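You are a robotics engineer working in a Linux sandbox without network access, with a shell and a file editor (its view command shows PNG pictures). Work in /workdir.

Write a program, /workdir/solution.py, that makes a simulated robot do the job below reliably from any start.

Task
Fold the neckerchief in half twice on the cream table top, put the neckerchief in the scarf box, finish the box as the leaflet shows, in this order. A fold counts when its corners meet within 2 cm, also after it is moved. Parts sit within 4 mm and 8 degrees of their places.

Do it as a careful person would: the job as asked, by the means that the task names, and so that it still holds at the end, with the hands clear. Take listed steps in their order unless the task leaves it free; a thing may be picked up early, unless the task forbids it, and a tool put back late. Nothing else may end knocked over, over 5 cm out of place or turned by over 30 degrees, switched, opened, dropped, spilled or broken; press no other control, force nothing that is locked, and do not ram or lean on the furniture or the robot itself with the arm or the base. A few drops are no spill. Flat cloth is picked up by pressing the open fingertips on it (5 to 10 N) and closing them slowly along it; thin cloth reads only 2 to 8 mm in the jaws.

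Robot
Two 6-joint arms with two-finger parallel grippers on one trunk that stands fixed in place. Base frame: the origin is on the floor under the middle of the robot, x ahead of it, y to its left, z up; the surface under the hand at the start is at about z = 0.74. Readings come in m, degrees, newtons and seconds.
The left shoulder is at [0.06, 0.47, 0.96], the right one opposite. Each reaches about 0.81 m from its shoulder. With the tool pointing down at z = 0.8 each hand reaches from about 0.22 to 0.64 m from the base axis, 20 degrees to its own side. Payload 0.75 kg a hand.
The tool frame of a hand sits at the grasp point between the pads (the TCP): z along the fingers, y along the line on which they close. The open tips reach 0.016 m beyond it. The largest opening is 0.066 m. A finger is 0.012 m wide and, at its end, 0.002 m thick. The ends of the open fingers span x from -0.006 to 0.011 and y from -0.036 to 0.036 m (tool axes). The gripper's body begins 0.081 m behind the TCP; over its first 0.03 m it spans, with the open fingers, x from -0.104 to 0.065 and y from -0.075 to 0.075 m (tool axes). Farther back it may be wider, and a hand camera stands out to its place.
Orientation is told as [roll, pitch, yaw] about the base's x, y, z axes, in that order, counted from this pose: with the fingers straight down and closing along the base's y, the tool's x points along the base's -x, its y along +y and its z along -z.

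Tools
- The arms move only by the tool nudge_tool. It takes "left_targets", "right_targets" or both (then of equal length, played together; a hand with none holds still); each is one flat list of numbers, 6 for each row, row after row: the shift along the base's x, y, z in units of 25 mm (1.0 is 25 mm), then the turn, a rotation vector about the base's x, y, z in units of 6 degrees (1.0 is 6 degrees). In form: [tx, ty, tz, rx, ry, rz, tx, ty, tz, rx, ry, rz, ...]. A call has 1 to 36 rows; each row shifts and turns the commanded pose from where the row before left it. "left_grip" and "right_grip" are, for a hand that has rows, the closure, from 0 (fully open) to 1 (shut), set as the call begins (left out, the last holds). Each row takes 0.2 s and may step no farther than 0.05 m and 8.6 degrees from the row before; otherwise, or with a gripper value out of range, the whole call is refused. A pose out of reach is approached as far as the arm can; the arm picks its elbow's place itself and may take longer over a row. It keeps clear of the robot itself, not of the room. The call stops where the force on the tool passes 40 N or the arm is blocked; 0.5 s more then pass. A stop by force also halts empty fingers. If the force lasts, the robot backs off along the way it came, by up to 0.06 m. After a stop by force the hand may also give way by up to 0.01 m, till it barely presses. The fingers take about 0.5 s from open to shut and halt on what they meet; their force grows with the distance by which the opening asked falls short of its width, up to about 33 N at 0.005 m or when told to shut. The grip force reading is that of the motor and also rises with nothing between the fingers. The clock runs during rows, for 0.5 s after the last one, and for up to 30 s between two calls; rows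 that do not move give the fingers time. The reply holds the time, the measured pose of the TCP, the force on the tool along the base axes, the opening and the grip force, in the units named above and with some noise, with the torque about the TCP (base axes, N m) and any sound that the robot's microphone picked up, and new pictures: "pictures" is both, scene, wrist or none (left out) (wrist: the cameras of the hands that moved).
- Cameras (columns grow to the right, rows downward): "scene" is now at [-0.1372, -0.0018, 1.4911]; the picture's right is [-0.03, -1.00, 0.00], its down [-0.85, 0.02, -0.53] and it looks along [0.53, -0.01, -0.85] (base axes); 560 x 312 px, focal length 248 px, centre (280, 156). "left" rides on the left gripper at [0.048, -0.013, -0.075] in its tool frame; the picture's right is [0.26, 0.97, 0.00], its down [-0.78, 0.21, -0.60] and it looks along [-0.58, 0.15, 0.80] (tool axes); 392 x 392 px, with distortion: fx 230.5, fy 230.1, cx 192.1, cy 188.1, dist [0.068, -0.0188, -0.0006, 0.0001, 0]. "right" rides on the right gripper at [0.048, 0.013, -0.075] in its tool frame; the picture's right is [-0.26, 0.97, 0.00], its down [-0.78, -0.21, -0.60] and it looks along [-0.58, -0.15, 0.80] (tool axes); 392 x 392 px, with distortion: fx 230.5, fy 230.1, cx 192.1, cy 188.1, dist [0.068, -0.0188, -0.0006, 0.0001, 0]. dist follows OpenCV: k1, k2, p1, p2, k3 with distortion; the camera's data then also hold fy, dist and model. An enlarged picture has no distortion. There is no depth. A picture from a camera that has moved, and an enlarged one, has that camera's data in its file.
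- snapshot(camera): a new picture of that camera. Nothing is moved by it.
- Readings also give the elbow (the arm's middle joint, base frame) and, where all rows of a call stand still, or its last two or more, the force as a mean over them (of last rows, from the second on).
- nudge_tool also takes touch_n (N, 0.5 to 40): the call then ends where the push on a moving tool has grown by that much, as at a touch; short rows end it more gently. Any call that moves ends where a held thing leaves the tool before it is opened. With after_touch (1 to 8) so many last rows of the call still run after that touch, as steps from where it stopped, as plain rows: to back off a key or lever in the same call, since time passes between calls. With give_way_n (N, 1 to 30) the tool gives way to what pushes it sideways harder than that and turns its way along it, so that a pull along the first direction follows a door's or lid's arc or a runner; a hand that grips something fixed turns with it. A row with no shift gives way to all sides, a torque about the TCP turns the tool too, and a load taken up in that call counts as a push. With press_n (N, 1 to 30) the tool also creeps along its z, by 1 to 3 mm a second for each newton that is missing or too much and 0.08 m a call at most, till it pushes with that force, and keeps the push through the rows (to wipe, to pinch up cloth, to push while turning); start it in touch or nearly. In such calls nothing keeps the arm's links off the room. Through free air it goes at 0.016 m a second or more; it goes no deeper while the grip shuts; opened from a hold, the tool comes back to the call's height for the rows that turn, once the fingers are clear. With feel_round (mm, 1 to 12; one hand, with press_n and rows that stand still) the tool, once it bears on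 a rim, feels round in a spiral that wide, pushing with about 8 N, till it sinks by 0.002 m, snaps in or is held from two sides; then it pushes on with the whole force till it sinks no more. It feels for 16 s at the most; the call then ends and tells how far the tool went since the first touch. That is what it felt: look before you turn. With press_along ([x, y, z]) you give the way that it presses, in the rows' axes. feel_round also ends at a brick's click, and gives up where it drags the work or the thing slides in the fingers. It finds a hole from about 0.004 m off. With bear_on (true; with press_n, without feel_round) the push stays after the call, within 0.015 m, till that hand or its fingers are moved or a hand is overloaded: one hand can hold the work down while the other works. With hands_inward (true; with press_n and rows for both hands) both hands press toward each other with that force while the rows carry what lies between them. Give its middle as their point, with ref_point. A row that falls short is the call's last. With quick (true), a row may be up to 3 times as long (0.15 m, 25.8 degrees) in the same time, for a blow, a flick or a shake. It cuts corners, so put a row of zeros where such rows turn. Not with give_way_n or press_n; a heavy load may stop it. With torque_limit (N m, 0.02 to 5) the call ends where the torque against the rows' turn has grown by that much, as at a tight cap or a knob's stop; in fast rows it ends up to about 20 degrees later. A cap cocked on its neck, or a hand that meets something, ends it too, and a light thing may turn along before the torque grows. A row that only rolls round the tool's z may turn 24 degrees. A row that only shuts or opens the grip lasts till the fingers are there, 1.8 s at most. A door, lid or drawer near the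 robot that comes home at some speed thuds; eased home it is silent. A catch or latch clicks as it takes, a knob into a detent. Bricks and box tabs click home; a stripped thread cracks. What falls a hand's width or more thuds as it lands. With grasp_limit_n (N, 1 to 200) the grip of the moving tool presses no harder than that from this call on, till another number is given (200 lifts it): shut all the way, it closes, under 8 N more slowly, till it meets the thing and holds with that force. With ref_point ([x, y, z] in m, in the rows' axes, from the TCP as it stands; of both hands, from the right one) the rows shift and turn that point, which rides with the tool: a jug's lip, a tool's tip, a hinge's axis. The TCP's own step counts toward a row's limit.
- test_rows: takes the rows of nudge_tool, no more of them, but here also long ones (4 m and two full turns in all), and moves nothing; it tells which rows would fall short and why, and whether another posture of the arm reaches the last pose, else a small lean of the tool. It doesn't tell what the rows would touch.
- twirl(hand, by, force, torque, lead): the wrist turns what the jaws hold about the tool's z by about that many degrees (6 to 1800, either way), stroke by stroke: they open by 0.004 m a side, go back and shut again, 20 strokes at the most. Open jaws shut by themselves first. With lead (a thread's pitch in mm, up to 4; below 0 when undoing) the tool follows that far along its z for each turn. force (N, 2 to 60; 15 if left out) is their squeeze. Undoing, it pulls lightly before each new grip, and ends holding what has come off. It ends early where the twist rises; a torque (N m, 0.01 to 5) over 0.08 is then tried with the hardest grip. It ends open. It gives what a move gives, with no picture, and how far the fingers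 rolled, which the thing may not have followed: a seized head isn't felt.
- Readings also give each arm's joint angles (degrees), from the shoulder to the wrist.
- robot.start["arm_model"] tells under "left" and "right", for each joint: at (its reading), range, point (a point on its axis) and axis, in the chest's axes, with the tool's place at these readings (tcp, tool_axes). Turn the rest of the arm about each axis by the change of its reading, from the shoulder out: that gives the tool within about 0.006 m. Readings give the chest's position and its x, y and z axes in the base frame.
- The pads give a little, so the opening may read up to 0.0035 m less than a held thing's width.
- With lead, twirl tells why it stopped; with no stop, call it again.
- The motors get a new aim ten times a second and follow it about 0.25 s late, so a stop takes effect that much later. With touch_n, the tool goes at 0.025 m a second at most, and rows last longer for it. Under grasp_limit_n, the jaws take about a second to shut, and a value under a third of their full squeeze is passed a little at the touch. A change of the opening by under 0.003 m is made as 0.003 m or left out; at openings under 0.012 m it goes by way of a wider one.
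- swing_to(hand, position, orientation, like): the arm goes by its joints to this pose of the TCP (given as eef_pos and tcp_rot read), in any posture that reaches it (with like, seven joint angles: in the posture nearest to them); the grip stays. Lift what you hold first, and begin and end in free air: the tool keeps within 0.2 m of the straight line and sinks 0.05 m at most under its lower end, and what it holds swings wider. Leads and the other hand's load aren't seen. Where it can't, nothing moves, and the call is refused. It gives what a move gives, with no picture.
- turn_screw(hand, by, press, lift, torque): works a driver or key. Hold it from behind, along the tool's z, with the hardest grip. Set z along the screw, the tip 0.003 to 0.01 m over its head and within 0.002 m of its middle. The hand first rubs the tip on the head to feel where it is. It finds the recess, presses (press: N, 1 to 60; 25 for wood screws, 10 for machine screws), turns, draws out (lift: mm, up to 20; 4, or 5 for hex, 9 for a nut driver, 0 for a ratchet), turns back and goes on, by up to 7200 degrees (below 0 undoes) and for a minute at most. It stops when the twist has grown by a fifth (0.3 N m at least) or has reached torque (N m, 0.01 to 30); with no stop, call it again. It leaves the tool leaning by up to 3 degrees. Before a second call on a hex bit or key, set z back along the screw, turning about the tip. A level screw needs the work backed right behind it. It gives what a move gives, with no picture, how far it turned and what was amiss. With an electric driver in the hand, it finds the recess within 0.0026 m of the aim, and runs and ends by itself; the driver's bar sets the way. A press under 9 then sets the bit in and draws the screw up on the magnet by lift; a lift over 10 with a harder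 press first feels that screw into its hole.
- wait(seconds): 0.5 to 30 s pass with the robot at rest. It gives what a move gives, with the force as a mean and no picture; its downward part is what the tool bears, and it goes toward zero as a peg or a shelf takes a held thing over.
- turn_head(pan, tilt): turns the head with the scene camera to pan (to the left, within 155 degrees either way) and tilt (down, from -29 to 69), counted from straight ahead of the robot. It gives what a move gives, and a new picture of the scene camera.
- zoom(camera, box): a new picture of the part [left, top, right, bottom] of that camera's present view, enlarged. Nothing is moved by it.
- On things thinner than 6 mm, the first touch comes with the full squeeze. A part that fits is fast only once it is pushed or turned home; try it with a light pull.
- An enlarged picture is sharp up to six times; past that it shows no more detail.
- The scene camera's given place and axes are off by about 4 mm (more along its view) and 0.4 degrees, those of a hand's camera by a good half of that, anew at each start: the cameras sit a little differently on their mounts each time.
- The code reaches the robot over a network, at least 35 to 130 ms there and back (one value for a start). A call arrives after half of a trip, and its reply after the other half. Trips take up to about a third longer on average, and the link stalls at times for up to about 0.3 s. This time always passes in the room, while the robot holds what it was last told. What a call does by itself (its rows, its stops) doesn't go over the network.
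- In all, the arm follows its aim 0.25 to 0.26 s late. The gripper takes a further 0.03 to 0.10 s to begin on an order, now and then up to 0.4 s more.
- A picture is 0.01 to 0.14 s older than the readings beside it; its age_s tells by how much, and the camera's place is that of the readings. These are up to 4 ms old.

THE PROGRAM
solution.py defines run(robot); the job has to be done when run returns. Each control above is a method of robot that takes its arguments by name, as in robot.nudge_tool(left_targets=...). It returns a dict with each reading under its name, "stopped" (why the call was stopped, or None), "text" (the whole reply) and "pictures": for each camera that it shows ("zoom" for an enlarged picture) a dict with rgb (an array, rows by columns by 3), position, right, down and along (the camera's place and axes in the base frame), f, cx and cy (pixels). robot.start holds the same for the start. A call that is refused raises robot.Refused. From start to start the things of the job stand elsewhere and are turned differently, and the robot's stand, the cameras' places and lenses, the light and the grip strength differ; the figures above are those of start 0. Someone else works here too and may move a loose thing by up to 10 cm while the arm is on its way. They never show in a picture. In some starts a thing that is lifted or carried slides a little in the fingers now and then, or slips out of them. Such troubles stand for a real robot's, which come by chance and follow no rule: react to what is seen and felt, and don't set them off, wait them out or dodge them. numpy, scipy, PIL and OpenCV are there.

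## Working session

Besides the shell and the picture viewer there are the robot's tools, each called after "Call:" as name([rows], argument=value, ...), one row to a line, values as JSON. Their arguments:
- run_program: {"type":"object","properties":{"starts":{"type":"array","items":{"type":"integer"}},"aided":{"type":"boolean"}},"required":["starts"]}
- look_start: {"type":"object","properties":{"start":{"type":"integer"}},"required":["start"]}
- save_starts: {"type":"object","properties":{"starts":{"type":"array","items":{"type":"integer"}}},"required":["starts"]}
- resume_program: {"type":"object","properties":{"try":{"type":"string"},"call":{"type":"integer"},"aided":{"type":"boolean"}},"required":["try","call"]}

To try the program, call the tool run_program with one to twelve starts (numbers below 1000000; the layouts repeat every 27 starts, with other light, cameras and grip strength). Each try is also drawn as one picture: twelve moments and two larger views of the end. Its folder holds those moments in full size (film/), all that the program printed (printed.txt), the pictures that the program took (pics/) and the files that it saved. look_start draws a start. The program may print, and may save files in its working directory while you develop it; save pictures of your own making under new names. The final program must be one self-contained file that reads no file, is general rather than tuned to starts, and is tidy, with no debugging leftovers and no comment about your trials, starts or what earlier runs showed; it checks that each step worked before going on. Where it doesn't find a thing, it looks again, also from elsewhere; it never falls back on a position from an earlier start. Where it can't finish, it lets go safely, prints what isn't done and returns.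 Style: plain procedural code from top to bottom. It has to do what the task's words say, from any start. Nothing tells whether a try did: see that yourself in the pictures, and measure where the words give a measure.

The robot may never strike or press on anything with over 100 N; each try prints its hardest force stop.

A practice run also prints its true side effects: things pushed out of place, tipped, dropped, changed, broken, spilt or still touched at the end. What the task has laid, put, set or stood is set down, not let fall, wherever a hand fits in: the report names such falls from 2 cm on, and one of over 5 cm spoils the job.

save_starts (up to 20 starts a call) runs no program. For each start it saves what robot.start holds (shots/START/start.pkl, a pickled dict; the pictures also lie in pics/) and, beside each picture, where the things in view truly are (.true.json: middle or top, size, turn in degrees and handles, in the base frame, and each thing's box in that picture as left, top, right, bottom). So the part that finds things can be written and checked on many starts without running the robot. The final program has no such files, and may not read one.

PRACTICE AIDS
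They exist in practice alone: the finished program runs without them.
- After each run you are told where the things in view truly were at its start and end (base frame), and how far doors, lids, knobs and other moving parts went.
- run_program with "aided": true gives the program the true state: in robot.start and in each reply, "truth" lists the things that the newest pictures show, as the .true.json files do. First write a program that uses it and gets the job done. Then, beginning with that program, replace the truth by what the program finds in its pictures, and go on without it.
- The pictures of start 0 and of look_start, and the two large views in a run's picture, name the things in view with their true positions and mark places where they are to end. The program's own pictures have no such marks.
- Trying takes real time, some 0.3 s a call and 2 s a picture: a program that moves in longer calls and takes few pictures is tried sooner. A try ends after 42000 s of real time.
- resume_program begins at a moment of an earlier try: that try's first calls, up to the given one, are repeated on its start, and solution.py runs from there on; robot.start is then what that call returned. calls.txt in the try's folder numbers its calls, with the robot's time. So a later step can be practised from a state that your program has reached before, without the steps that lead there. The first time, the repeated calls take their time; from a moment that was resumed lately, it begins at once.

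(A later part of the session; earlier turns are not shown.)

View /workdir/tmp/a.png

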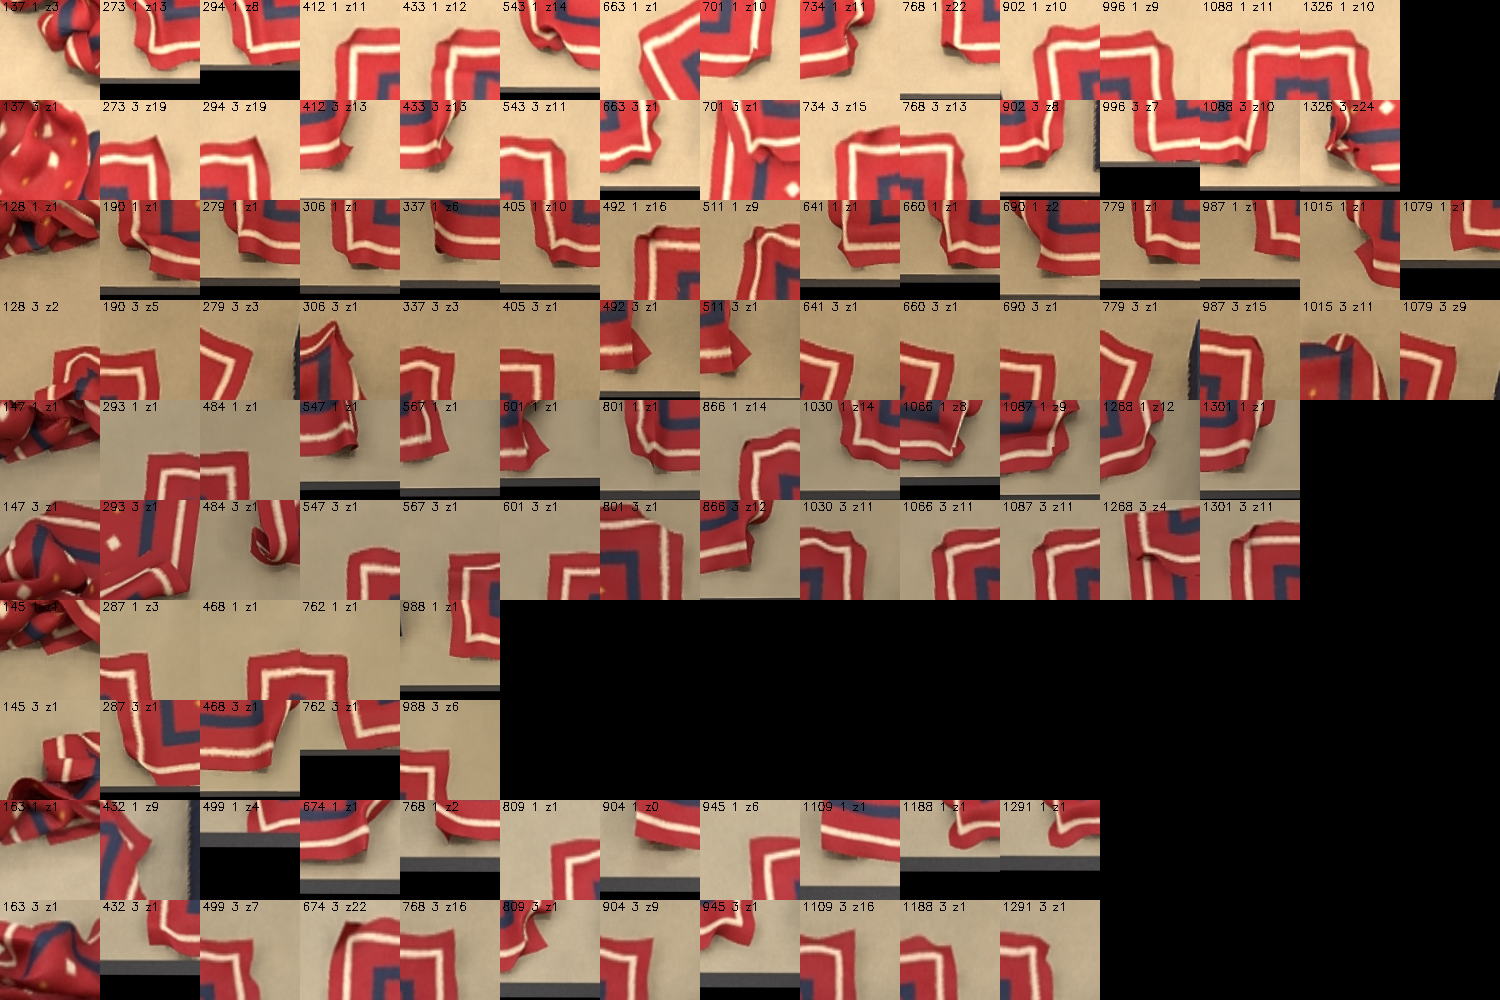

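```bash
cd /workdir && python3 tmp/uc.py 123 2>&1 | cut -c1-170 | head -36; sed -n '/^def run/,$p' runs/107_start21/solution.py | head -50;  sed -n '/^def tip_poses/,/^def /p' tmp/v123b/p7b_fold.py
```

```text
56:195 l 0 s22 h4.0 g1.25 L 12 [2,-1,-2] w8 - | z 1 [-1,-2]   z2 -> z 1 [-3,-2]  
56:195 r 3 s22 h4.0 g1.25 L 24 [-1,-1,-1] w23 b24 | z 6 [4,-8]    z11 -> z 8 None     
58:306 l 2 s17 h3.0 g0.75 L 12 [2,-1,0] w0 - | z 5 [1,4]     z5 -> z 6 [3,5]    
58:306 r 3 s17 h3.0 g1.25 L 20 [-1,2,-1] w21 b21 | z 1 [7,5]     z1 -> z 1 [15,7]   
58:333 l 2 s22 h3.0 g0.75 L 16 [1,-1,-1] w18 b18 | z 6 [3,5]     z6 -> z 3 [-1,4]   
58:333 r 3 s22 h3.0 g0.75 L 20 [-2,1,-1] w21 b21 | z 1 [15,7]    z0 -> z 1 [24,18]  
58:586 l 1 s22 h3.0 g0.75 L 8 [-3,-2,-3] w21 b21 | z10 [11,0]    z8 -> z16 [26,23]  
58:586 r 0 s22 h5.5 g1.0 L 16 [1,2,-2] w21 b21 | z 7 [4,-5]    z1 -> z 1 [9,7]    
62:319 l 1 s12 h5.5 g0.75 L 20 [0,0,-3] w2 - | z 1 [1,3]     z1 -> z 1 [1,3]    
62:319 r 2 s12 h3.0 g1.0 L 12 [1,1,-1] w0 - | z 1 [0,4]     z0 -> z 1 [5,6]    
64:189 l 0 s22 h3.0 g1.25 L 16 [1,0,0] w8 - | z 3 [-2,4]    z1 -> z 1 [-2,4]   
64:189 r 3 s22 h4.0 g1.25 L 8 [0,-1,-2] w22 b24 | z 3 [-3,3]    z10 -> z 4 [21,17]  
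69:288 l 3 s12 h5.5 g1.0 L 20 [-2,-1,-4] w3 - | z 6 [3,10]    z4 -> z 5 [4,8]    
69:288 r 2 s12 h5.5 g0.75 L 8 [-1,-1,-1] w19 b19 | z 2 [-5,-3]   z19 -> z 9 [-3,1]   
69:316 l 3 s22 h4.0 g1.0 L 24 [-2,-1,-4] w16 b16 | z 5 [4,8]     z9 -> z 3 [-4,6]   
69:316 r 2 s22 h4.0 g0.75 L 8 [3,1,0] w19 b16 | z 9 [-3,1]    z4 -> z14 [9,4]    
69:449 l 3 s17 h3.0 g1.25 L 16 [-1,0,-3] w16 b16 | z11 [4,8]     z15 -> z 3 [-1,3]   
69:449 r 2 s17 h3.0 g1.25 L 12 [-1,2,1] w19 b19 | z 5 [-4,7]    z22 -> z 3 [-4,6]   
69:475 l 3 s22 h3.0 g0.75 L 16 [-3,-3,-3] w19 b19 | z 3 [-1,3]    z1 -> z 1 [1,7]    
69:475 r 2 s22 h3.0 g1.25 L 16 [0,-1,1] w19 b19 | z 3 [-4,6]    z24 -> z 3 [-4,7]   
69:501 l 3 s12 h3.0 g1.0 L 24 [-3,-1,-3] w3 - | z 1 [1,7]     z0 -> z 1 [-1,4]   
69:501 r 2 s12 h3.0 g1.25 L 20 [-1,4,1] w0 - | z 3 [-4,7]    z0 -> z 4 [-1,12]  
69:640 l 3 s17 h5.5 g0.75 L 12 [-1,-1,-3] w5 - | z 4 [0,10]    z3 -> z 4 [1,9]    
69:640 r 2 s17 h5.5 g1.25 L 12 [0,4,-1] w19 b19 | z 6 [-5,-2]   z18 -> z 4 [-4,5]   
69:667 l 3 s22 h5.5 g1.0 L 16 [-2,1,-5] w0 - | z 4 [1,9]     z3 -> z 3 [-1,10]  
69:667 r 2 s22 h3.0 g1.25 L 12 [3,1,1] w0 - | z 4 [-4,5]    z0 -> z 5 [1,14]   
70:259 l 0 s12 h3.0 g1.25 L 12 [0,1,-2] w6 - | z 1 [-3,7]    z1 -> z 1 [-4,11]  
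70:259 r 1 s12 h4.0 g0.75 L 12 [0,1,-3] w17 b17 | z 2 [10,4]    z0 -> z 1 [38,32]  
70:478 l 3 s22 h4.0 g1.0 L 0 [-1,0,0] w9 - | z 1 None      z1 -> z 1 None     
70:478 r 2 s22 h3.0 g1.0 L 8 [-2,5,-2] w20 b20 | z 1 None      z0 -> z 1 None     
71:192 l 1 s17 h5.5 g0.75 L 20 [-2,0,-4] w0 - | z 2 [4,3]     z3 -> z 3 [3,5]    
71:192 r 2 s17 h3.0 g1.0 L 12 [1,2,0] w18 b18 | z21 [12,6]    z13 -> z 8 [5,9]    
71:220 l 1 s22 h4.0 g1.25 L 28 [0,-2,-1] w0 - | z 3 [3,5]     z1 -> z 3 [3,5]    
71:220 r 2 s22 h5.5 g0.75 L 16 [0,2,-1] w21 b18 | z 8 [5,9]     z1 -> z 3 [4,14]   
71:248 l 1 s12 h4.0 g1.25 L 32 [0,1,-2] w0 - | z 3 [3,5]     z1 -> z 2 [4,5]    
71:248 r 2 s12 h4.0 g1.0 L 16 [0,2,0] w0 - | z 3 [4,14]    z0 -> z 6 [8,5]    
def run(robot):
    V=[]; begin(robot)
    try:
        plan=see_cloth(); sheets=flat_part(plan,[s for s,_ in find_corners(plan,.4)]); c=oc('START')
        best=min(((dist(on_sheet(sheets[n],np.array(n)/6*CLOTH),c[3][:2]),n) for n in ((0,0),(0,6),(6,0),(6,6)) if n in sheets))[1]
        C=on_sheet(sheets[best],np.array(best)/6*CLOTH); mid=on_sheet(sheets[3,3],(CLOTH/2,CLOTH/2)); out=unit(C-mid); note('flat corner',C,out)
        yaw=bearing(out)+90; h='right'
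        lean=next(l for l in (0,6,12,18,24,30) if reaches(h,tool_pose(above(C,0.),yaw,l,outward(h,C)),tool_pose(above(C,0.1),yaw,l,outward(h,C))))
        P=lambda d,z: tool_pose(above(C-d*out,z),yaw,lean,outward(h,C))
        def see(tag):
            glide({h:[shifted(pose(h),UP*.03),P(.06,.05)]},step=.015,rest=3,pictures='wrist'); V.append(crop(hand_view(h))); c=oc(); note(tag,((c[3]-above(C,0))*1000).round())
        swing({h:P(.06,.07)},grips={h:0.}); see('before')
        for force,secs in ((3,2),(3,28),(12,5)):
            for d,z in ((.05,.03),(.048,.02),(.045,.016),(.032,.014),(.022,.013),(.014,.01),(.008,.007)):
                glide({h:[P(d,z)]},step=.005)
                if d in(.032,.014): c=oc(); note('way',((tips(h)-above(C,0))*1000).round(),((c[3]-above(C,0))*1000).round())
            c=oc(); note('swept',((tips(h)-above(C,0))*1000).round(),((c[3]-above(C,0))*1000).round())
            still([h],8,press_n=force,press_along=[0,0,-1])
            for k in range(int(secs/7)+1): still([h],int(min(secs,7)*5),press_n=force,press_along=[0,0,-1])
            V.append(crop(hand_view(h))); c=oc(); note('pressed',((tips(h)-above(C,0))*1000).round(),((c[3]-above(C,0))*1000).round())
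            see('after %d N %d s'%(force,secs))
        mark('ironed')
    except Exception as e: note('EXC',repr(e),where())
    dump('x',V)
def tip_poses(hand, xy, inward, high=0.004, gain=1.0):
    """The pose in which the jaws shut on a tip that stands at xy, and the poses that bend it back; None if there are none."""
    yaw = outward(hand, xy) + wrap(bearing(inward) + 90 - outward(hand, xy), 180)
    hinge, blocks = np.cross([*inward, 0], UP), blocks_but("cloth")
    for lean in range(0, 48, 4):
        poses = []
        for inset, height, bend in [(0.0, high + 0.002 + 0.006 * np.sin(np.radians(lean)), 0)] + BEND_BACK:
            R = turn(hinge * np.radians(bend * gain)) @ tool_pose(np.zeros(3), yaw, lean + bend * gain / 4)[:3, :3]
            poses.append(frame(above(xy + inset * inward, height) - R @ [0.0035, 0, TIP - 0.002], R))
        if (reaches(hand, *poses, margin=6) and reaches(hand, *(shifted(T, 0.02 * UP) for T in poses)) and reaches(hand, shifted(poses[0], 0.08 * UP))
                and all(clearance(gripper_points(T, TIP_SPAN), blocks) > 0.008 for T in poses)):
            note("tip poses", hand, xy, "%.0f %.0f" % (yaw, lean))
            return poses
    return None


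def uncurl_corners(plan, corners, attempt):
```

```bash
cd /workdir; ls; ls dev tmp | head -100; wc -l dev/*.py solution.py
```

```text
dev
pics
runs
shots
solution.py
start0
tmp
dev:
arm.py
base0.py
build.py
ed.py
final.py
m_all.py
m_cal.py
m_g.py
m_look.py
m_none.py
m_t.py
m_t_once.py.txt
m_u.py
m_v.py
m_x.py
m_y.py
mock.py
off.py
p1_core.py
p2_calib.py
p3_see.py
p4_gifts.py
p5_lid.py
p6_print.py
p7_cloth.py
p7b_fold.py
p7c_job.py
p8_dev.py
vis.py
x_util.py

tmp:
a.png
asym.py
aw.py
b.png
ba.py
bd.py
bm.py
bord.py
bx.py
c.png
c1.py
c2.py
c3.py
c4a.txt
c4b.txt
ch.pkl
ch.py
ch2.py
ch3.py
ch4.py
ch5.py
ch6.py
chain.py
chain2.py
chain3.py
chain4.py
chain5.py
chain6.py
chain7.py
chain8.py
chain9.py
chk.py
cl.py
cl2.py
cn.py
corn.py
corners_117.pkl
corners_118.pkl
corners_119.pkl
corners_122.pkl
corners_123.pkl
cp.pkl
cp.py
cz.py
cz2.py
dr.py
e.py
e1.py
e120.py
e120b.py
e123.py
e124.py
e125.py
e125b.py
e126.py
e126b.py
e127.py
e127b.py
e2.py
e3.py
f1.py
f10.py
f11.py
f12.py
f13.py
f14.py
f15.py
    14 dev/arm.py
    38 dev/base0.py
    12 dev/build.py
     8 dev/ed.py
    32 dev/final.py
    18 dev/m_all.py
    15 dev/m_cal.py
    12 dev/m_g.py
    16 dev/m_look.py
     1 dev/m_none.py
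    16 dev/m_t.py
    13 dev/m_u.py
    16 dev/m_v.py
    16 dev/m_x.py
     9 dev/m_y.py
    40 dev/mock.py
    69 dev/off.py
   471 dev/p1_core.py
   219 dev/p2_calib.py
   175 dev/p3_see.py
   487 dev/p4_gifts.py
   194 dev/p5_lid.py
   201 dev/p6_print.py
   392 dev/p7_cloth.py
   367 dev/p7b_fold.py
   237 dev/p7c_job.py
    93 dev/p8_dev.py
    67 dev/vis.py
    13 dev/x_util.py
  2851 solution.py
  6112 total
```

```bash
cd /workdir; cat dev/p7b_fold.py
```

```text
# ---------------------------------------------------------------- folding

MIDDLE_HOLD = np.array([CLOTH / 2, 0.014])
MIDDLE_PATCHES = [patch((CLOTH / 2 - half, CLOTH / 2 + half), (0.006, depth)) for half, depth in ((0.06, 0.15), (0.09, 0.18), (0.045, 0.21))]


def ahead():
    """How much farther off than usual the table begins."""
    return max(W["near"] - 0.222, 0.0)


def edge_middle(plan, edge):
    """The sheet at the middle of an edge, set along it by the dots and by the stripe's length from the corners."""
    sheet, stripe = edge[3, 0], 0.0172
    middle = on_sheet(sheet, (CLOTH / 2, stripe))
    fits = [fit_print(plan, sheet, uv) for uv in MIDDLE_PATCHES]
    shifts = [0.0] + [(on_sheet(fit, (CLOTH / 2, stripe)) - middle) @ sheet[1] for fit, miss in fits if miss < 0.15]
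    for first, way in ((0, 1), (6, -1)):
        if all((i, 0) in edge for i in range(first, 3, way)):
            points = [on_sheet(edge[i, 0], (NODES[i] - way * (NODES[0] - stripe) * (i == first), stripe)) for i in range(first, 3 + way, way)]
            shifts.append(way * (CLOTH / 2 - stripe - sum(map(dist, points, points[1:]))))
    note("middle", np.array(shifts) * 1000)
    return np.vstack([sheet[0] + np.median(shifts) * sheet[1], sheet[1:]])


def pinch_pair(plan, spots, exact=True):
    """Both hands pinch their spots (xy, yaw, lean), after a close look."""
    hover(spots)
    seen = {hand: close_look(hand, plan, spot[0]) for hand, spot in spots.items()}
    return all(xy is not None for xy in seen.values()) and pinch({hand: (seen[hand], *spots[hand][1:]) for hand in spots}, 0.0, exact)


def middle_spots(plan, edges):
    """Pinches (xy, yaw, lean) for both hands at the middles of two opposite edges; None if there are none."""
    choices = []
    for pair in zip(edges, edges[2:] + edges[:2]):
        if all((3, 0) in edge for edge in pair) and pair[0][3, 0][2] @ heading(-90) > 0.6:
            sheets = {hand: edge_middle(plan, edge) for hand, edge in zip(HANDS, pair)}
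            spots, total = {}, 0
            for hand, sheet in sheets.items():
                xy = on_sheet(sheet, MIDDLE_HOLD)
                cost, yaw, lean = pinch_choice(hand, xy, sheet[1], bearing(sheet[2]))
                spots[hand], total = (xy, yaw, lean), total + cost
            choices.append((total, spots))
    cost, spots = min(choices, key=lambda choice: choice[0], default=(np.inf, None))
    return spots if cost < 4 else None


def bar_poses(grips, x, y, height, line, rolls, toes=(0, 0)):
    """The hands' poses at the ends of a fold that runs from the right hand to the left one in the direction `line`.

    grips: each hand's distance from the fold's middle and its yaw from `line`.
    rolls: the hands' turns about the fold; toes: their leans toward its middle.
    """
    poses = {}
    for hand, roll, toe in zip(HANDS, np.broadcast_to(rolls, 2), toes):
        half, yaw = grips[hand]
        point = above(np.array([x, y]) + SIDE[hand] * half * heading(line), height)
        R = turn(np.append(-np.radians(roll) * heading(line), 0)) @ tool_pose(point, line + yaw, -SIDE[hand] * toe, line)[:3, :3]
        poses[hand] = frame(point - TIP * R[:, 2], R)
    return poses


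def fold_pose(xy, height, line, roll, toe):
    """The right hand's pose on a fold that it holds alone."""
    return bar_poses(dict.fromkeys(HANDS, (0.0, 180)), *xy, height, line, roll, (0, toe))["right"]


def carry_bar(grips, path, step=0.03, **options):
    """Takes the fold through (x, y, height, line, rolls, toes); tells whether it has got there and is still held."""
    poses = [bar_poses(grips, *point) for point in path]
    glide({hand: [both[hand] for both in poses] for hand in HANDS}, step, **options)
    note("bar", [((pose(hand) - poses[-1][hand])[:3, 3] * 1000).round() for hand in HANDS], [opening(hand) for hand in HANDS])
    return holds_cloth(*HANDS) and all(gap(pose(hand), poses[-1][hand])[0] < 0.04 for hand in HANDS)


def lay_bar(grips, path):
    """Lets the cloth hang still at the path's first point, then lays it down briskly, so that its hems do not tuck under."""
    return carry_bar(grips, path[:1], rest=8) and carry_bar(grips, path[1:], 0.145, swivel=22.0, quick=True, rest=1)


def leave_fold(*hands):
    still(hands, 3, dict.fromkeys(hands, 0.02))
    glide({hand: [shifted(pose(hand), -0.03 * pose(hand)[:3, 2]), shifted(pose(hand), -0.05 * pose(hand)[:3, 2] + 0.04 * UP)]
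           for hand in hands}, step=0.012)


# The x, the height and the rolls of the hands. The more a hand is rolled, the farther the lower layer juts out on its side.
FIRST_LAY = [(0.59, 0.185, (93, 98)), (0.51, 0.165, (97, 105)), (0.435, 0.13, (92, 97)), (0.393, 0.09, (76, 78)),
             (0.373, 0.055, (59, 60)), (0.361, 0.03, (46, 46)), (0.355, 0.016, (36, 36))]


def first_fold(plan, spots):
    """Lifts the cloth by the middles of two edges, so that it hangs double, and lays it down toward the robot."""
    if not pinch_pair(plan, spots):
        return False
    left, right = (spots[hand][0] for hand in HANDS)
    middle, line = (left + right) / 2, wrap(bearing(left - right) - 90) + 90
    grips = {hand: (0.182, 180 * round((yaw - line) / 180)) for hand, (_, yaw, _) in spots.items()}
    low, high = free_lane(0.23)
    out, y = ahead(), max(np.clip(high, -0.075, -0.045), low - 0.025)
    lay = [(x + out, y, height, 90, rolls, (-5, -5)) for x, height, rolls in FIRST_LAY]
    up = [(*middle, 0.12, line, 0), (*middle, 0.24, line, 10), (0.48 + out, y, 0.25, 90, 24), (0.55 + out, y, 0.24, 90, 70), lay[0]]
    if not (carry_bar(grips, up) and lay_bar(grips, lay)):
        return False
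    carry_bar(grips, [(0.32 + out, y, 0.014, 90, 18), (0.262 + out, y, 0.014, 90, 0)], 0.015)
    meet("laidA")
    leave_fold(*HANDS)
    return True


def cloth_ends(plan, start, way):
    """How far the cloth goes on from a point in this way."""
    steps = np.arange(0, 0.25, 0.001)
    inside = plan_sample(plan, cloth_outline(plan)[1], start + steps[:, None] * unit(way))
    return float(steps[np.argmax(np.r_[inside[:-1], 0] < 0.5)])


def lower_edge(hand, xy, way):
    """How far from xy the cloth ends in this way, between the hand's fingers."""
    plan, steps = cloth_plan(hand_view(hand), xy - 0.06, xy + 0.06, cell=0.001), np.arange(-0.02, 0.03, 0.0005)
    points = xy + steps[:, None, None] * way + np.linspace(-0.018, 0.018, 37)[:, None] * [-way[1], way[0]]
    return float(steps[plan_sample(plan, plan["red"], points).mean(1) > 0.5].max(initial=steps[0]))


FIRM = 0.00195                              # jaws that read less have only the very hem, and not evenly


def pinch_step(plan, rim, out):
    """The right hand pinches both layers at their open edge. On two free layers it would take only the upper one.

    So the leaning tips stand on the strip by which the lower layer juts out, and its ridge lifts the upper one into the pads.
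    """
    yaw, aim = bearing(out), 0.006
    lean = next((lean for lean in (42, 38, 34, 30) if reaches("right", tool_pose(above(rim + out * 0.02, 0.0), yaw, lean))), 46)
    hover({"right": (rim, yaw, lean)})
    xy = close_look("right", plan, rim)
    if xy is None:
        return False
    for _ in range(3):
        press_on({"right": (xy + aim * out + 0.0033 * heading(yaw - 90), yaw, lean)}, 0.005)    # pressing, the arm creeps outward
        tip, seen = apply(pose("right"), [0.0095, 0, TIP])[:2], close_look("right", plan, rim, 0.05)
        xy = xy if seen is None else xy + out * ((seen - xy) @ out)
        beyond, room = (tip - xy) @ out, lower_edge("right", tip, out)
        dump("step", (hand_view("right"), xy, out))
        note("step", (beyond + room) * 1000, np.array([beyond, room]) * 1000)
        if room > -0.0007 and -0.003 < beyond < 0.006:
            gather(["right"])
            if opening("right") < FIRM:
                still(["right"], 8, {"right": PINCH_SPAN}, **PRESS)
                return False
            return True
        aim += np.clip(min(0.001 - beyond, room - 0.0015), -0.005, 0.005)
    return False


SECOND_LAY = [(0.605, 0.212, 76), (0.49, 0.172, 70), (0.39, 0.077, 52), (0.34, 0.032, 38), (0.32, 0.018, 30)]
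TRAIL = 0.14                                # the square swings round behind a hand like a trailer of this length


def middle_dot(xy):
    """The white dot on the cloth's middle line that the left hand's picture shows about xy; None if there is none."""
    plan = cloth_plan(hand_view("left"), xy - 0.03, xy + 0.03, 0.008, 0.0005)
    _, _, sizes, middles = cv2.connectedComponentsWithStats((plan["ink"] > 0.45).astype(np.uint8))
    dots = [plan["low"] + middle[::-1] * plan["cell"] for middle, area in zip(middles[1:], sizes[1:, 4]) if 150 < area < 1000]
    return min((dot for dot in dots if dist(dot, xy) < 0.02), key=lambda dot: dist(dot, xy), default=None)


def second_fold(plan, rim, spine, out):
    """Lifts the doubled cloth by the middles of its open edge and of its fold, and lays it down again."""
    if not pinch_step(plan, rim, out):
        return False
    yaw, aside = bearing(out), 41 + 250 * rim[1]
    glide({"right": [fold_pose(tips("right")[:2], 0.016, yaw + 180, aside, 8)]}, step=0.01, rest=1)
    xy = spine + out * ((tips("right")[:2] - spine) @ out - (CLOTH / 2 - 0.012))
    lean = next((lean for lean in (0, 4) if reaches("left", tool_pose(above(xy, 0.0), yaw, lean))), 8)
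    hover({"left": (xy, yaw, lean)}, 0.1)
    dump("close_left", (hand_view("left"), plan["view"], xy))
    note("spine", lower_edge("left", xy, -out) * 1000)
    xy -= out * np.clip(lower_edge("left", xy, -out) - 0.009, -0.012, 0.008)     # fingers that reach over the fold take both layers
    dot = middle_dot(xy + 0.019 * out)
    note("DOT", None if dot is None else np.array([(dot - xy) @ out, (dot - xy) @ heading(yaw + 90)]) * 1000)
    xy = xy if dot is None else dot - 0.0185 * out + 0.002 * heading(yaw + 90)
    press_on({"left": (xy - 0.003 * heading(outward("left", xy)), yaw, lean)}, 0.002)
    dump("spine", (hand_view("left"), xy, out))
    gather(["left"])
    length = dist(tips("left")[:2], tips("right")[:2])
    note("length", length)
    mark("heldB")
    grips = dict.fromkeys(HANDS, (length / 2 - 0.0025, 180))
    if not (holds_cloth(*HANDS) and turn_bar(grips, aside) and lay_bar(grips, second_lay())):
        return False
    meet("laidB")
    mark("laidB")
    leave_square()
    return True


def second_lay():
    y = min(max(free_lane(0.305)[0], 0.0), free_lane(0.135)[1])
    return [(x + ahead(), y, height, 93, roll, (12, 12)) for x, height, roll in SECOND_LAY]


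def turn_bar(grips, aside):
    """Lifts a fold that runs away from the robot and turns it crosswise. The right wrist can follow only if it is bent over."""
    middle = (tips("left") + tips("right"))[:2] / 2
    lift(HANDS, 0.04)
    if not carry_bar(grips, [(*(middle + [0.005, 0.01]), 0.13, 180, (-5, aside + 10), (4, 8)),
                             (*(middle + [0.02, 0.025]), 0.22, 170, (0, aside + 15), (5, 10)), (0.42, 0.0, 0.24, 140, (40, 60), (14, 10))]):
        return False
    cross_wrist("right", -16)
    x, y, _, *grip = second_lay()[0]
    return carry_bar(grips, [(0.48, y / 2, 0.245, 100, 68, (14, 8)), (x, y, 0.235, *grip)])


def leave_square():
    """Lets go of the square. The left hand first draws it round by its closed corner, till the last fold faces the box."""
    leave_fold("right")
    park("right")
    meet("right off")
    xy, trailing, path = tips("left")[:2], -42.0, []
    twist = yaw_of("left") - trailing
    glide({"left": [tool_pose(above(xy, 0.02), trailing + twist)]}, swivel=3.5)
    while trailing < 53:
        xy = xy - 0.012 * heading(trailing + 78)
        trailing += np.degrees(0.012 / TRAIL)
        path.append((*xy, 0.02, trailing + twist))
    haul({"left": path})
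    leave_fold("left")


SCOOP_SPAN = 0.036


def scoop_pose(xy, way, lean):
    """The pose in which the lower fingertip stands on the table at xy and points this way."""
    T = tool_pose(above(xy, 0.0), way - 90, lean, way)
    return shifted(T, (SCOOP_SPAN / 2 + 0.002) * T[:3, 1] * np.sign(T[2, 1]) + 0.002 * UP)


def scoop(target, inward):
    """The right hand slides one finger under the cloth as far as `target`, about in the direction `inward`, and shuts."""
    blocks = blocks_but("cloth")
    for lean, way in ((lean, inward + by) for lean in (45, 40, 35, 30) for by in (0, -10, 10, -20, 20, -30, 30)):
        over = tool_pose(above(target - 0.02 * heading(way), 0.1), way - 90, 20, way)
        start, end = scoop_pose(target - 0.044 * heading(way), way, lean), scoop_pose(target, way, lean)
        if (way - outward("right", target) > 22 and clearance(gripper_points(start, SCOOP_SPAN), blocks) > 0.011
                and reaches("right", over) and reaches("right", over, shifted(start, UP * 0.06), start, end, margin=-0.1)):
            break
    else:
        raise Trouble("the folded neckerchief cannot be reached")
    swing({"right": over}, grips={"right": SCOOP_SPAN}, quick=True)
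    come_down({"right": start}, SCOOP_SPAN)
    still(["right"], 6, press_n=3, press_along=[0, 0, -1])
    note("scoop", target, inward, way, lean, (pose("right") - start)[:3, 3] * 1000)
    peek("scoop", ["right"])
    step = np.r_[(end - pose("right"))[:2, 3] / 16, 0, 0, 0, 0]
    nudge({"right": [step] * 16 + [np.zeros(6)] * 2}, press_n=3, press_along=[0, 0, -1])
    note("slid", (pose("right") - end)[:3, 3] * 1000)
    peek("slid", ["right"])
    still(["right"], 10, {"right": 0}, press_n=3, press_along=[0, 0, -1], grasp_limit_n=8)
    note("scooped", opening("right"))
    if opening("right") > JAMMED:
        still(["right"], 2, {"right": SCOOP_SPAN})
        glide({"right": [shifted(start, UP * 0.006)]}, step=0.008)
        return False
    lift(["right"], 0.02)
    note("raised", opening("right"))
    return holds_cloth("right")


BOX_WAY = [(0.04, 0.1), (0.04, -0.045), (-0.088, -0.072)]       # this and the next are in the box's frame
COMPARTMENT, COMPARTMENT_HALF, BOX_FLOOR = np.array([-0.029, 0.0]), 0.123, 0.004


def overhang(plan, corner, way, across):
    """How far lower layers jut out in this way at a corner of the upper one."""
    outline = plan["low"] + cloth_outline(plan)[0] * plan["cell"] - corner
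    outline = outline[(abs(outline @ unit(across)) < 0.03) & (outline @ unit(way) > -0.03)]
    return float(np.percentile(outline @ unit(way), 90)) if len(outline) else np.inf


def corner_height(corner, along, inward):
    """How far the square's open corner stands up from the edge that runs `along` from it.

    The right hand's camera looks across the cloth from low down, so that it has that edge against the table.
    """
    way, xy = bearing(-inward) + 7, corner + 0.09 * unit(along) + 0.17 * unit(inward)
    swing({"right": tool_pose(above(xy, 0.12), way, 30)}, grips={"right": JAWS}, quick=True)
    glide({"right": [tool_pose(above(xy, 0.072), way, 55)]}, swivel=4.0, rest=2, pictures="wrist")
    view, steps, heights = hand_view("right"), np.arange(-0.01, 0.12, 0.002), np.arange(0, 0.06, 0.0005)
    points = np.array([above(corner + step * unit(along), -0.01) for step in steps])[:, None] + heights[:, None] * UP
    tops = (heights * (sample((cloth_red(view) & (colour(view)[2] > -0.9)).astype(np.float32), project(view, points)) > 0.5)).max(1)
    dump("low", (view, corner, along, inward))
    note("LOW", np.array([tops[steps < 0.025].max() - np.percentile(tops[steps > 0.04], 25)]) * 1000)
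    park("right")
    return tops[steps < 0.025].max() - np.percentile(tops[steps > 0.04], 25)


PATIENCE = 2400                             # seconds after which no more folding is begun


def allowed(at_first, at_last):
    """A limit that keeps a margin while there is time to fold anew."""
    return np.interp(W["reply"]["time_s"] / PATIENCE, (0.5, 0.9), (at_first, at_last))


def corners_meet(juts, curl=0.0):
    """Whether the corners are close enough, when lower layers jut out so far opposite the first and the last fold, and the
    upper corner stands so high."""
    return max(np.linalg.norm(np.r_[np.maximum(np.add(juts, (0.008, 0.002)), 0), 0.6 * curl]), curl + 0.0045) < allowed(0.0165, 0.021)


def share_covered(plan):
    return cloth_outline(plan)[1].sum() * (plan["cell"] / CLOTH) ** 2


def square_in_box():
    """Of a cloth that lies well folded at the box: the shift that would centre it, and its turn from the walls. Otherwise None."""
    view = look_at(carton_corners("box", W["box"]), 0.02)
    plan = cloth_plan(view, W["box"][:2] - [0.2, 0.2], W["box"][:2] + [0.16, 0.22], BOX_FLOOR + 0.003)
    dump("boxed", view)
    sheets = flat_part(plan, [sheet for sheet, _ in find_corners(plan, 0.5)])
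    if (0, 0) not in sheets or len(sheets) < 3 or share_covered(plan) > 0.32:
        return None
    corner, u, v = sheets[0, 0]
    juts = overhang(plan, corner, -u, v), overhang(plan, corner, -v, u)
    sheet = sheets.get((1, 1), sheets[0, 0])
    shift = apply(flat_frame(W["box"]), [*COMPARTMENT, 0])[:2] - on_sheet(sheet, (CLOTH / 4, CLOTH / 4))
    turned = wrap(bearing(sheet[1] + sheet[2]) - 45 - W["box"][2], 90)
    note("IN BOX", np.array(juts) * 1000, len(sheets), share_covered(plan), shift * 1000, turned)
    creased = (print_misses(plan, sheets[0, 0], patch((0.004, 0.03), (0.004, 0.03)), 0.002) ** 2).sum() > 0.2
    return (shift, turned) if corners_meet(juts) and not creased else None


def draw_into_box(trailing):
    """The right hand draws the square, whose middle lies in the direction `trailing` from it, over the box's wall.

    It never pushes the cloth, and the last stretch, across the compartment, turns the square in line with the walls.
    """
    box, xy = flat_frame(W["box"]), tips("right")[:2]
    twist, path = yaw_of("right") - trailing, []
    goals = apply(box, np.c_[BOX_WAY, np.zeros(len(BOX_WAY))])[:, :2]
    for goal in goals:
        while dist(xy, goal) > 0.008 and len(path) < 120:
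            turned = np.clip(wrap(bearing(xy - goal) - trailing), -75, 75)
            xy = xy - 0.01 * heading(trailing + turned)
            trailing += np.degrees(0.01 / TRAIL * np.sin(np.radians(turned)))
            to_wall = apply(np.linalg.inv(box), [*xy, 0])[1] - SHAPES["box"][0][1]
            height = min(np.interp(to_wall, (0.03, 0.13), (0.075, 0.03)), np.interp(dist(xy, goals[-1]), (0, 0.15), (0.028, 0.075)))
            yaw = np.clip(trailing + twist, *outward("right", xy) + np.array([-155, 155]))
            path.append((*xy, height, yaw))
    path = leaning_poses("right", path[1::2] + path[-1:])
    note("draw", len(path), trailing)
    for part in (path[:1], path[1:]):
        glide({"right": part}, step=0.021, rest=1)
        if not holds_cloth("right") or gap(pose("right"), part[-1])[0] > 0.03:
            return False
    square = square_in_box()
    shift = 0.01 * unit(goals[-1] - goals[-2]) if square is None else square[0]
    xy = np.clip(apply(np.linalg.inv(box), [*(tips("right")[:2] + shift), 0])[:2], (-0.115, -0.098), (0.0, 0.0))
    glide({"right": [tool_pose(above(apply(box, [*xy, 0]), 0.022), yaw)]}, step=0.01, rest=1)
    still(["right"], 3, {"right": 0.02})
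    lift(["right"], 0.08)
    return True
```

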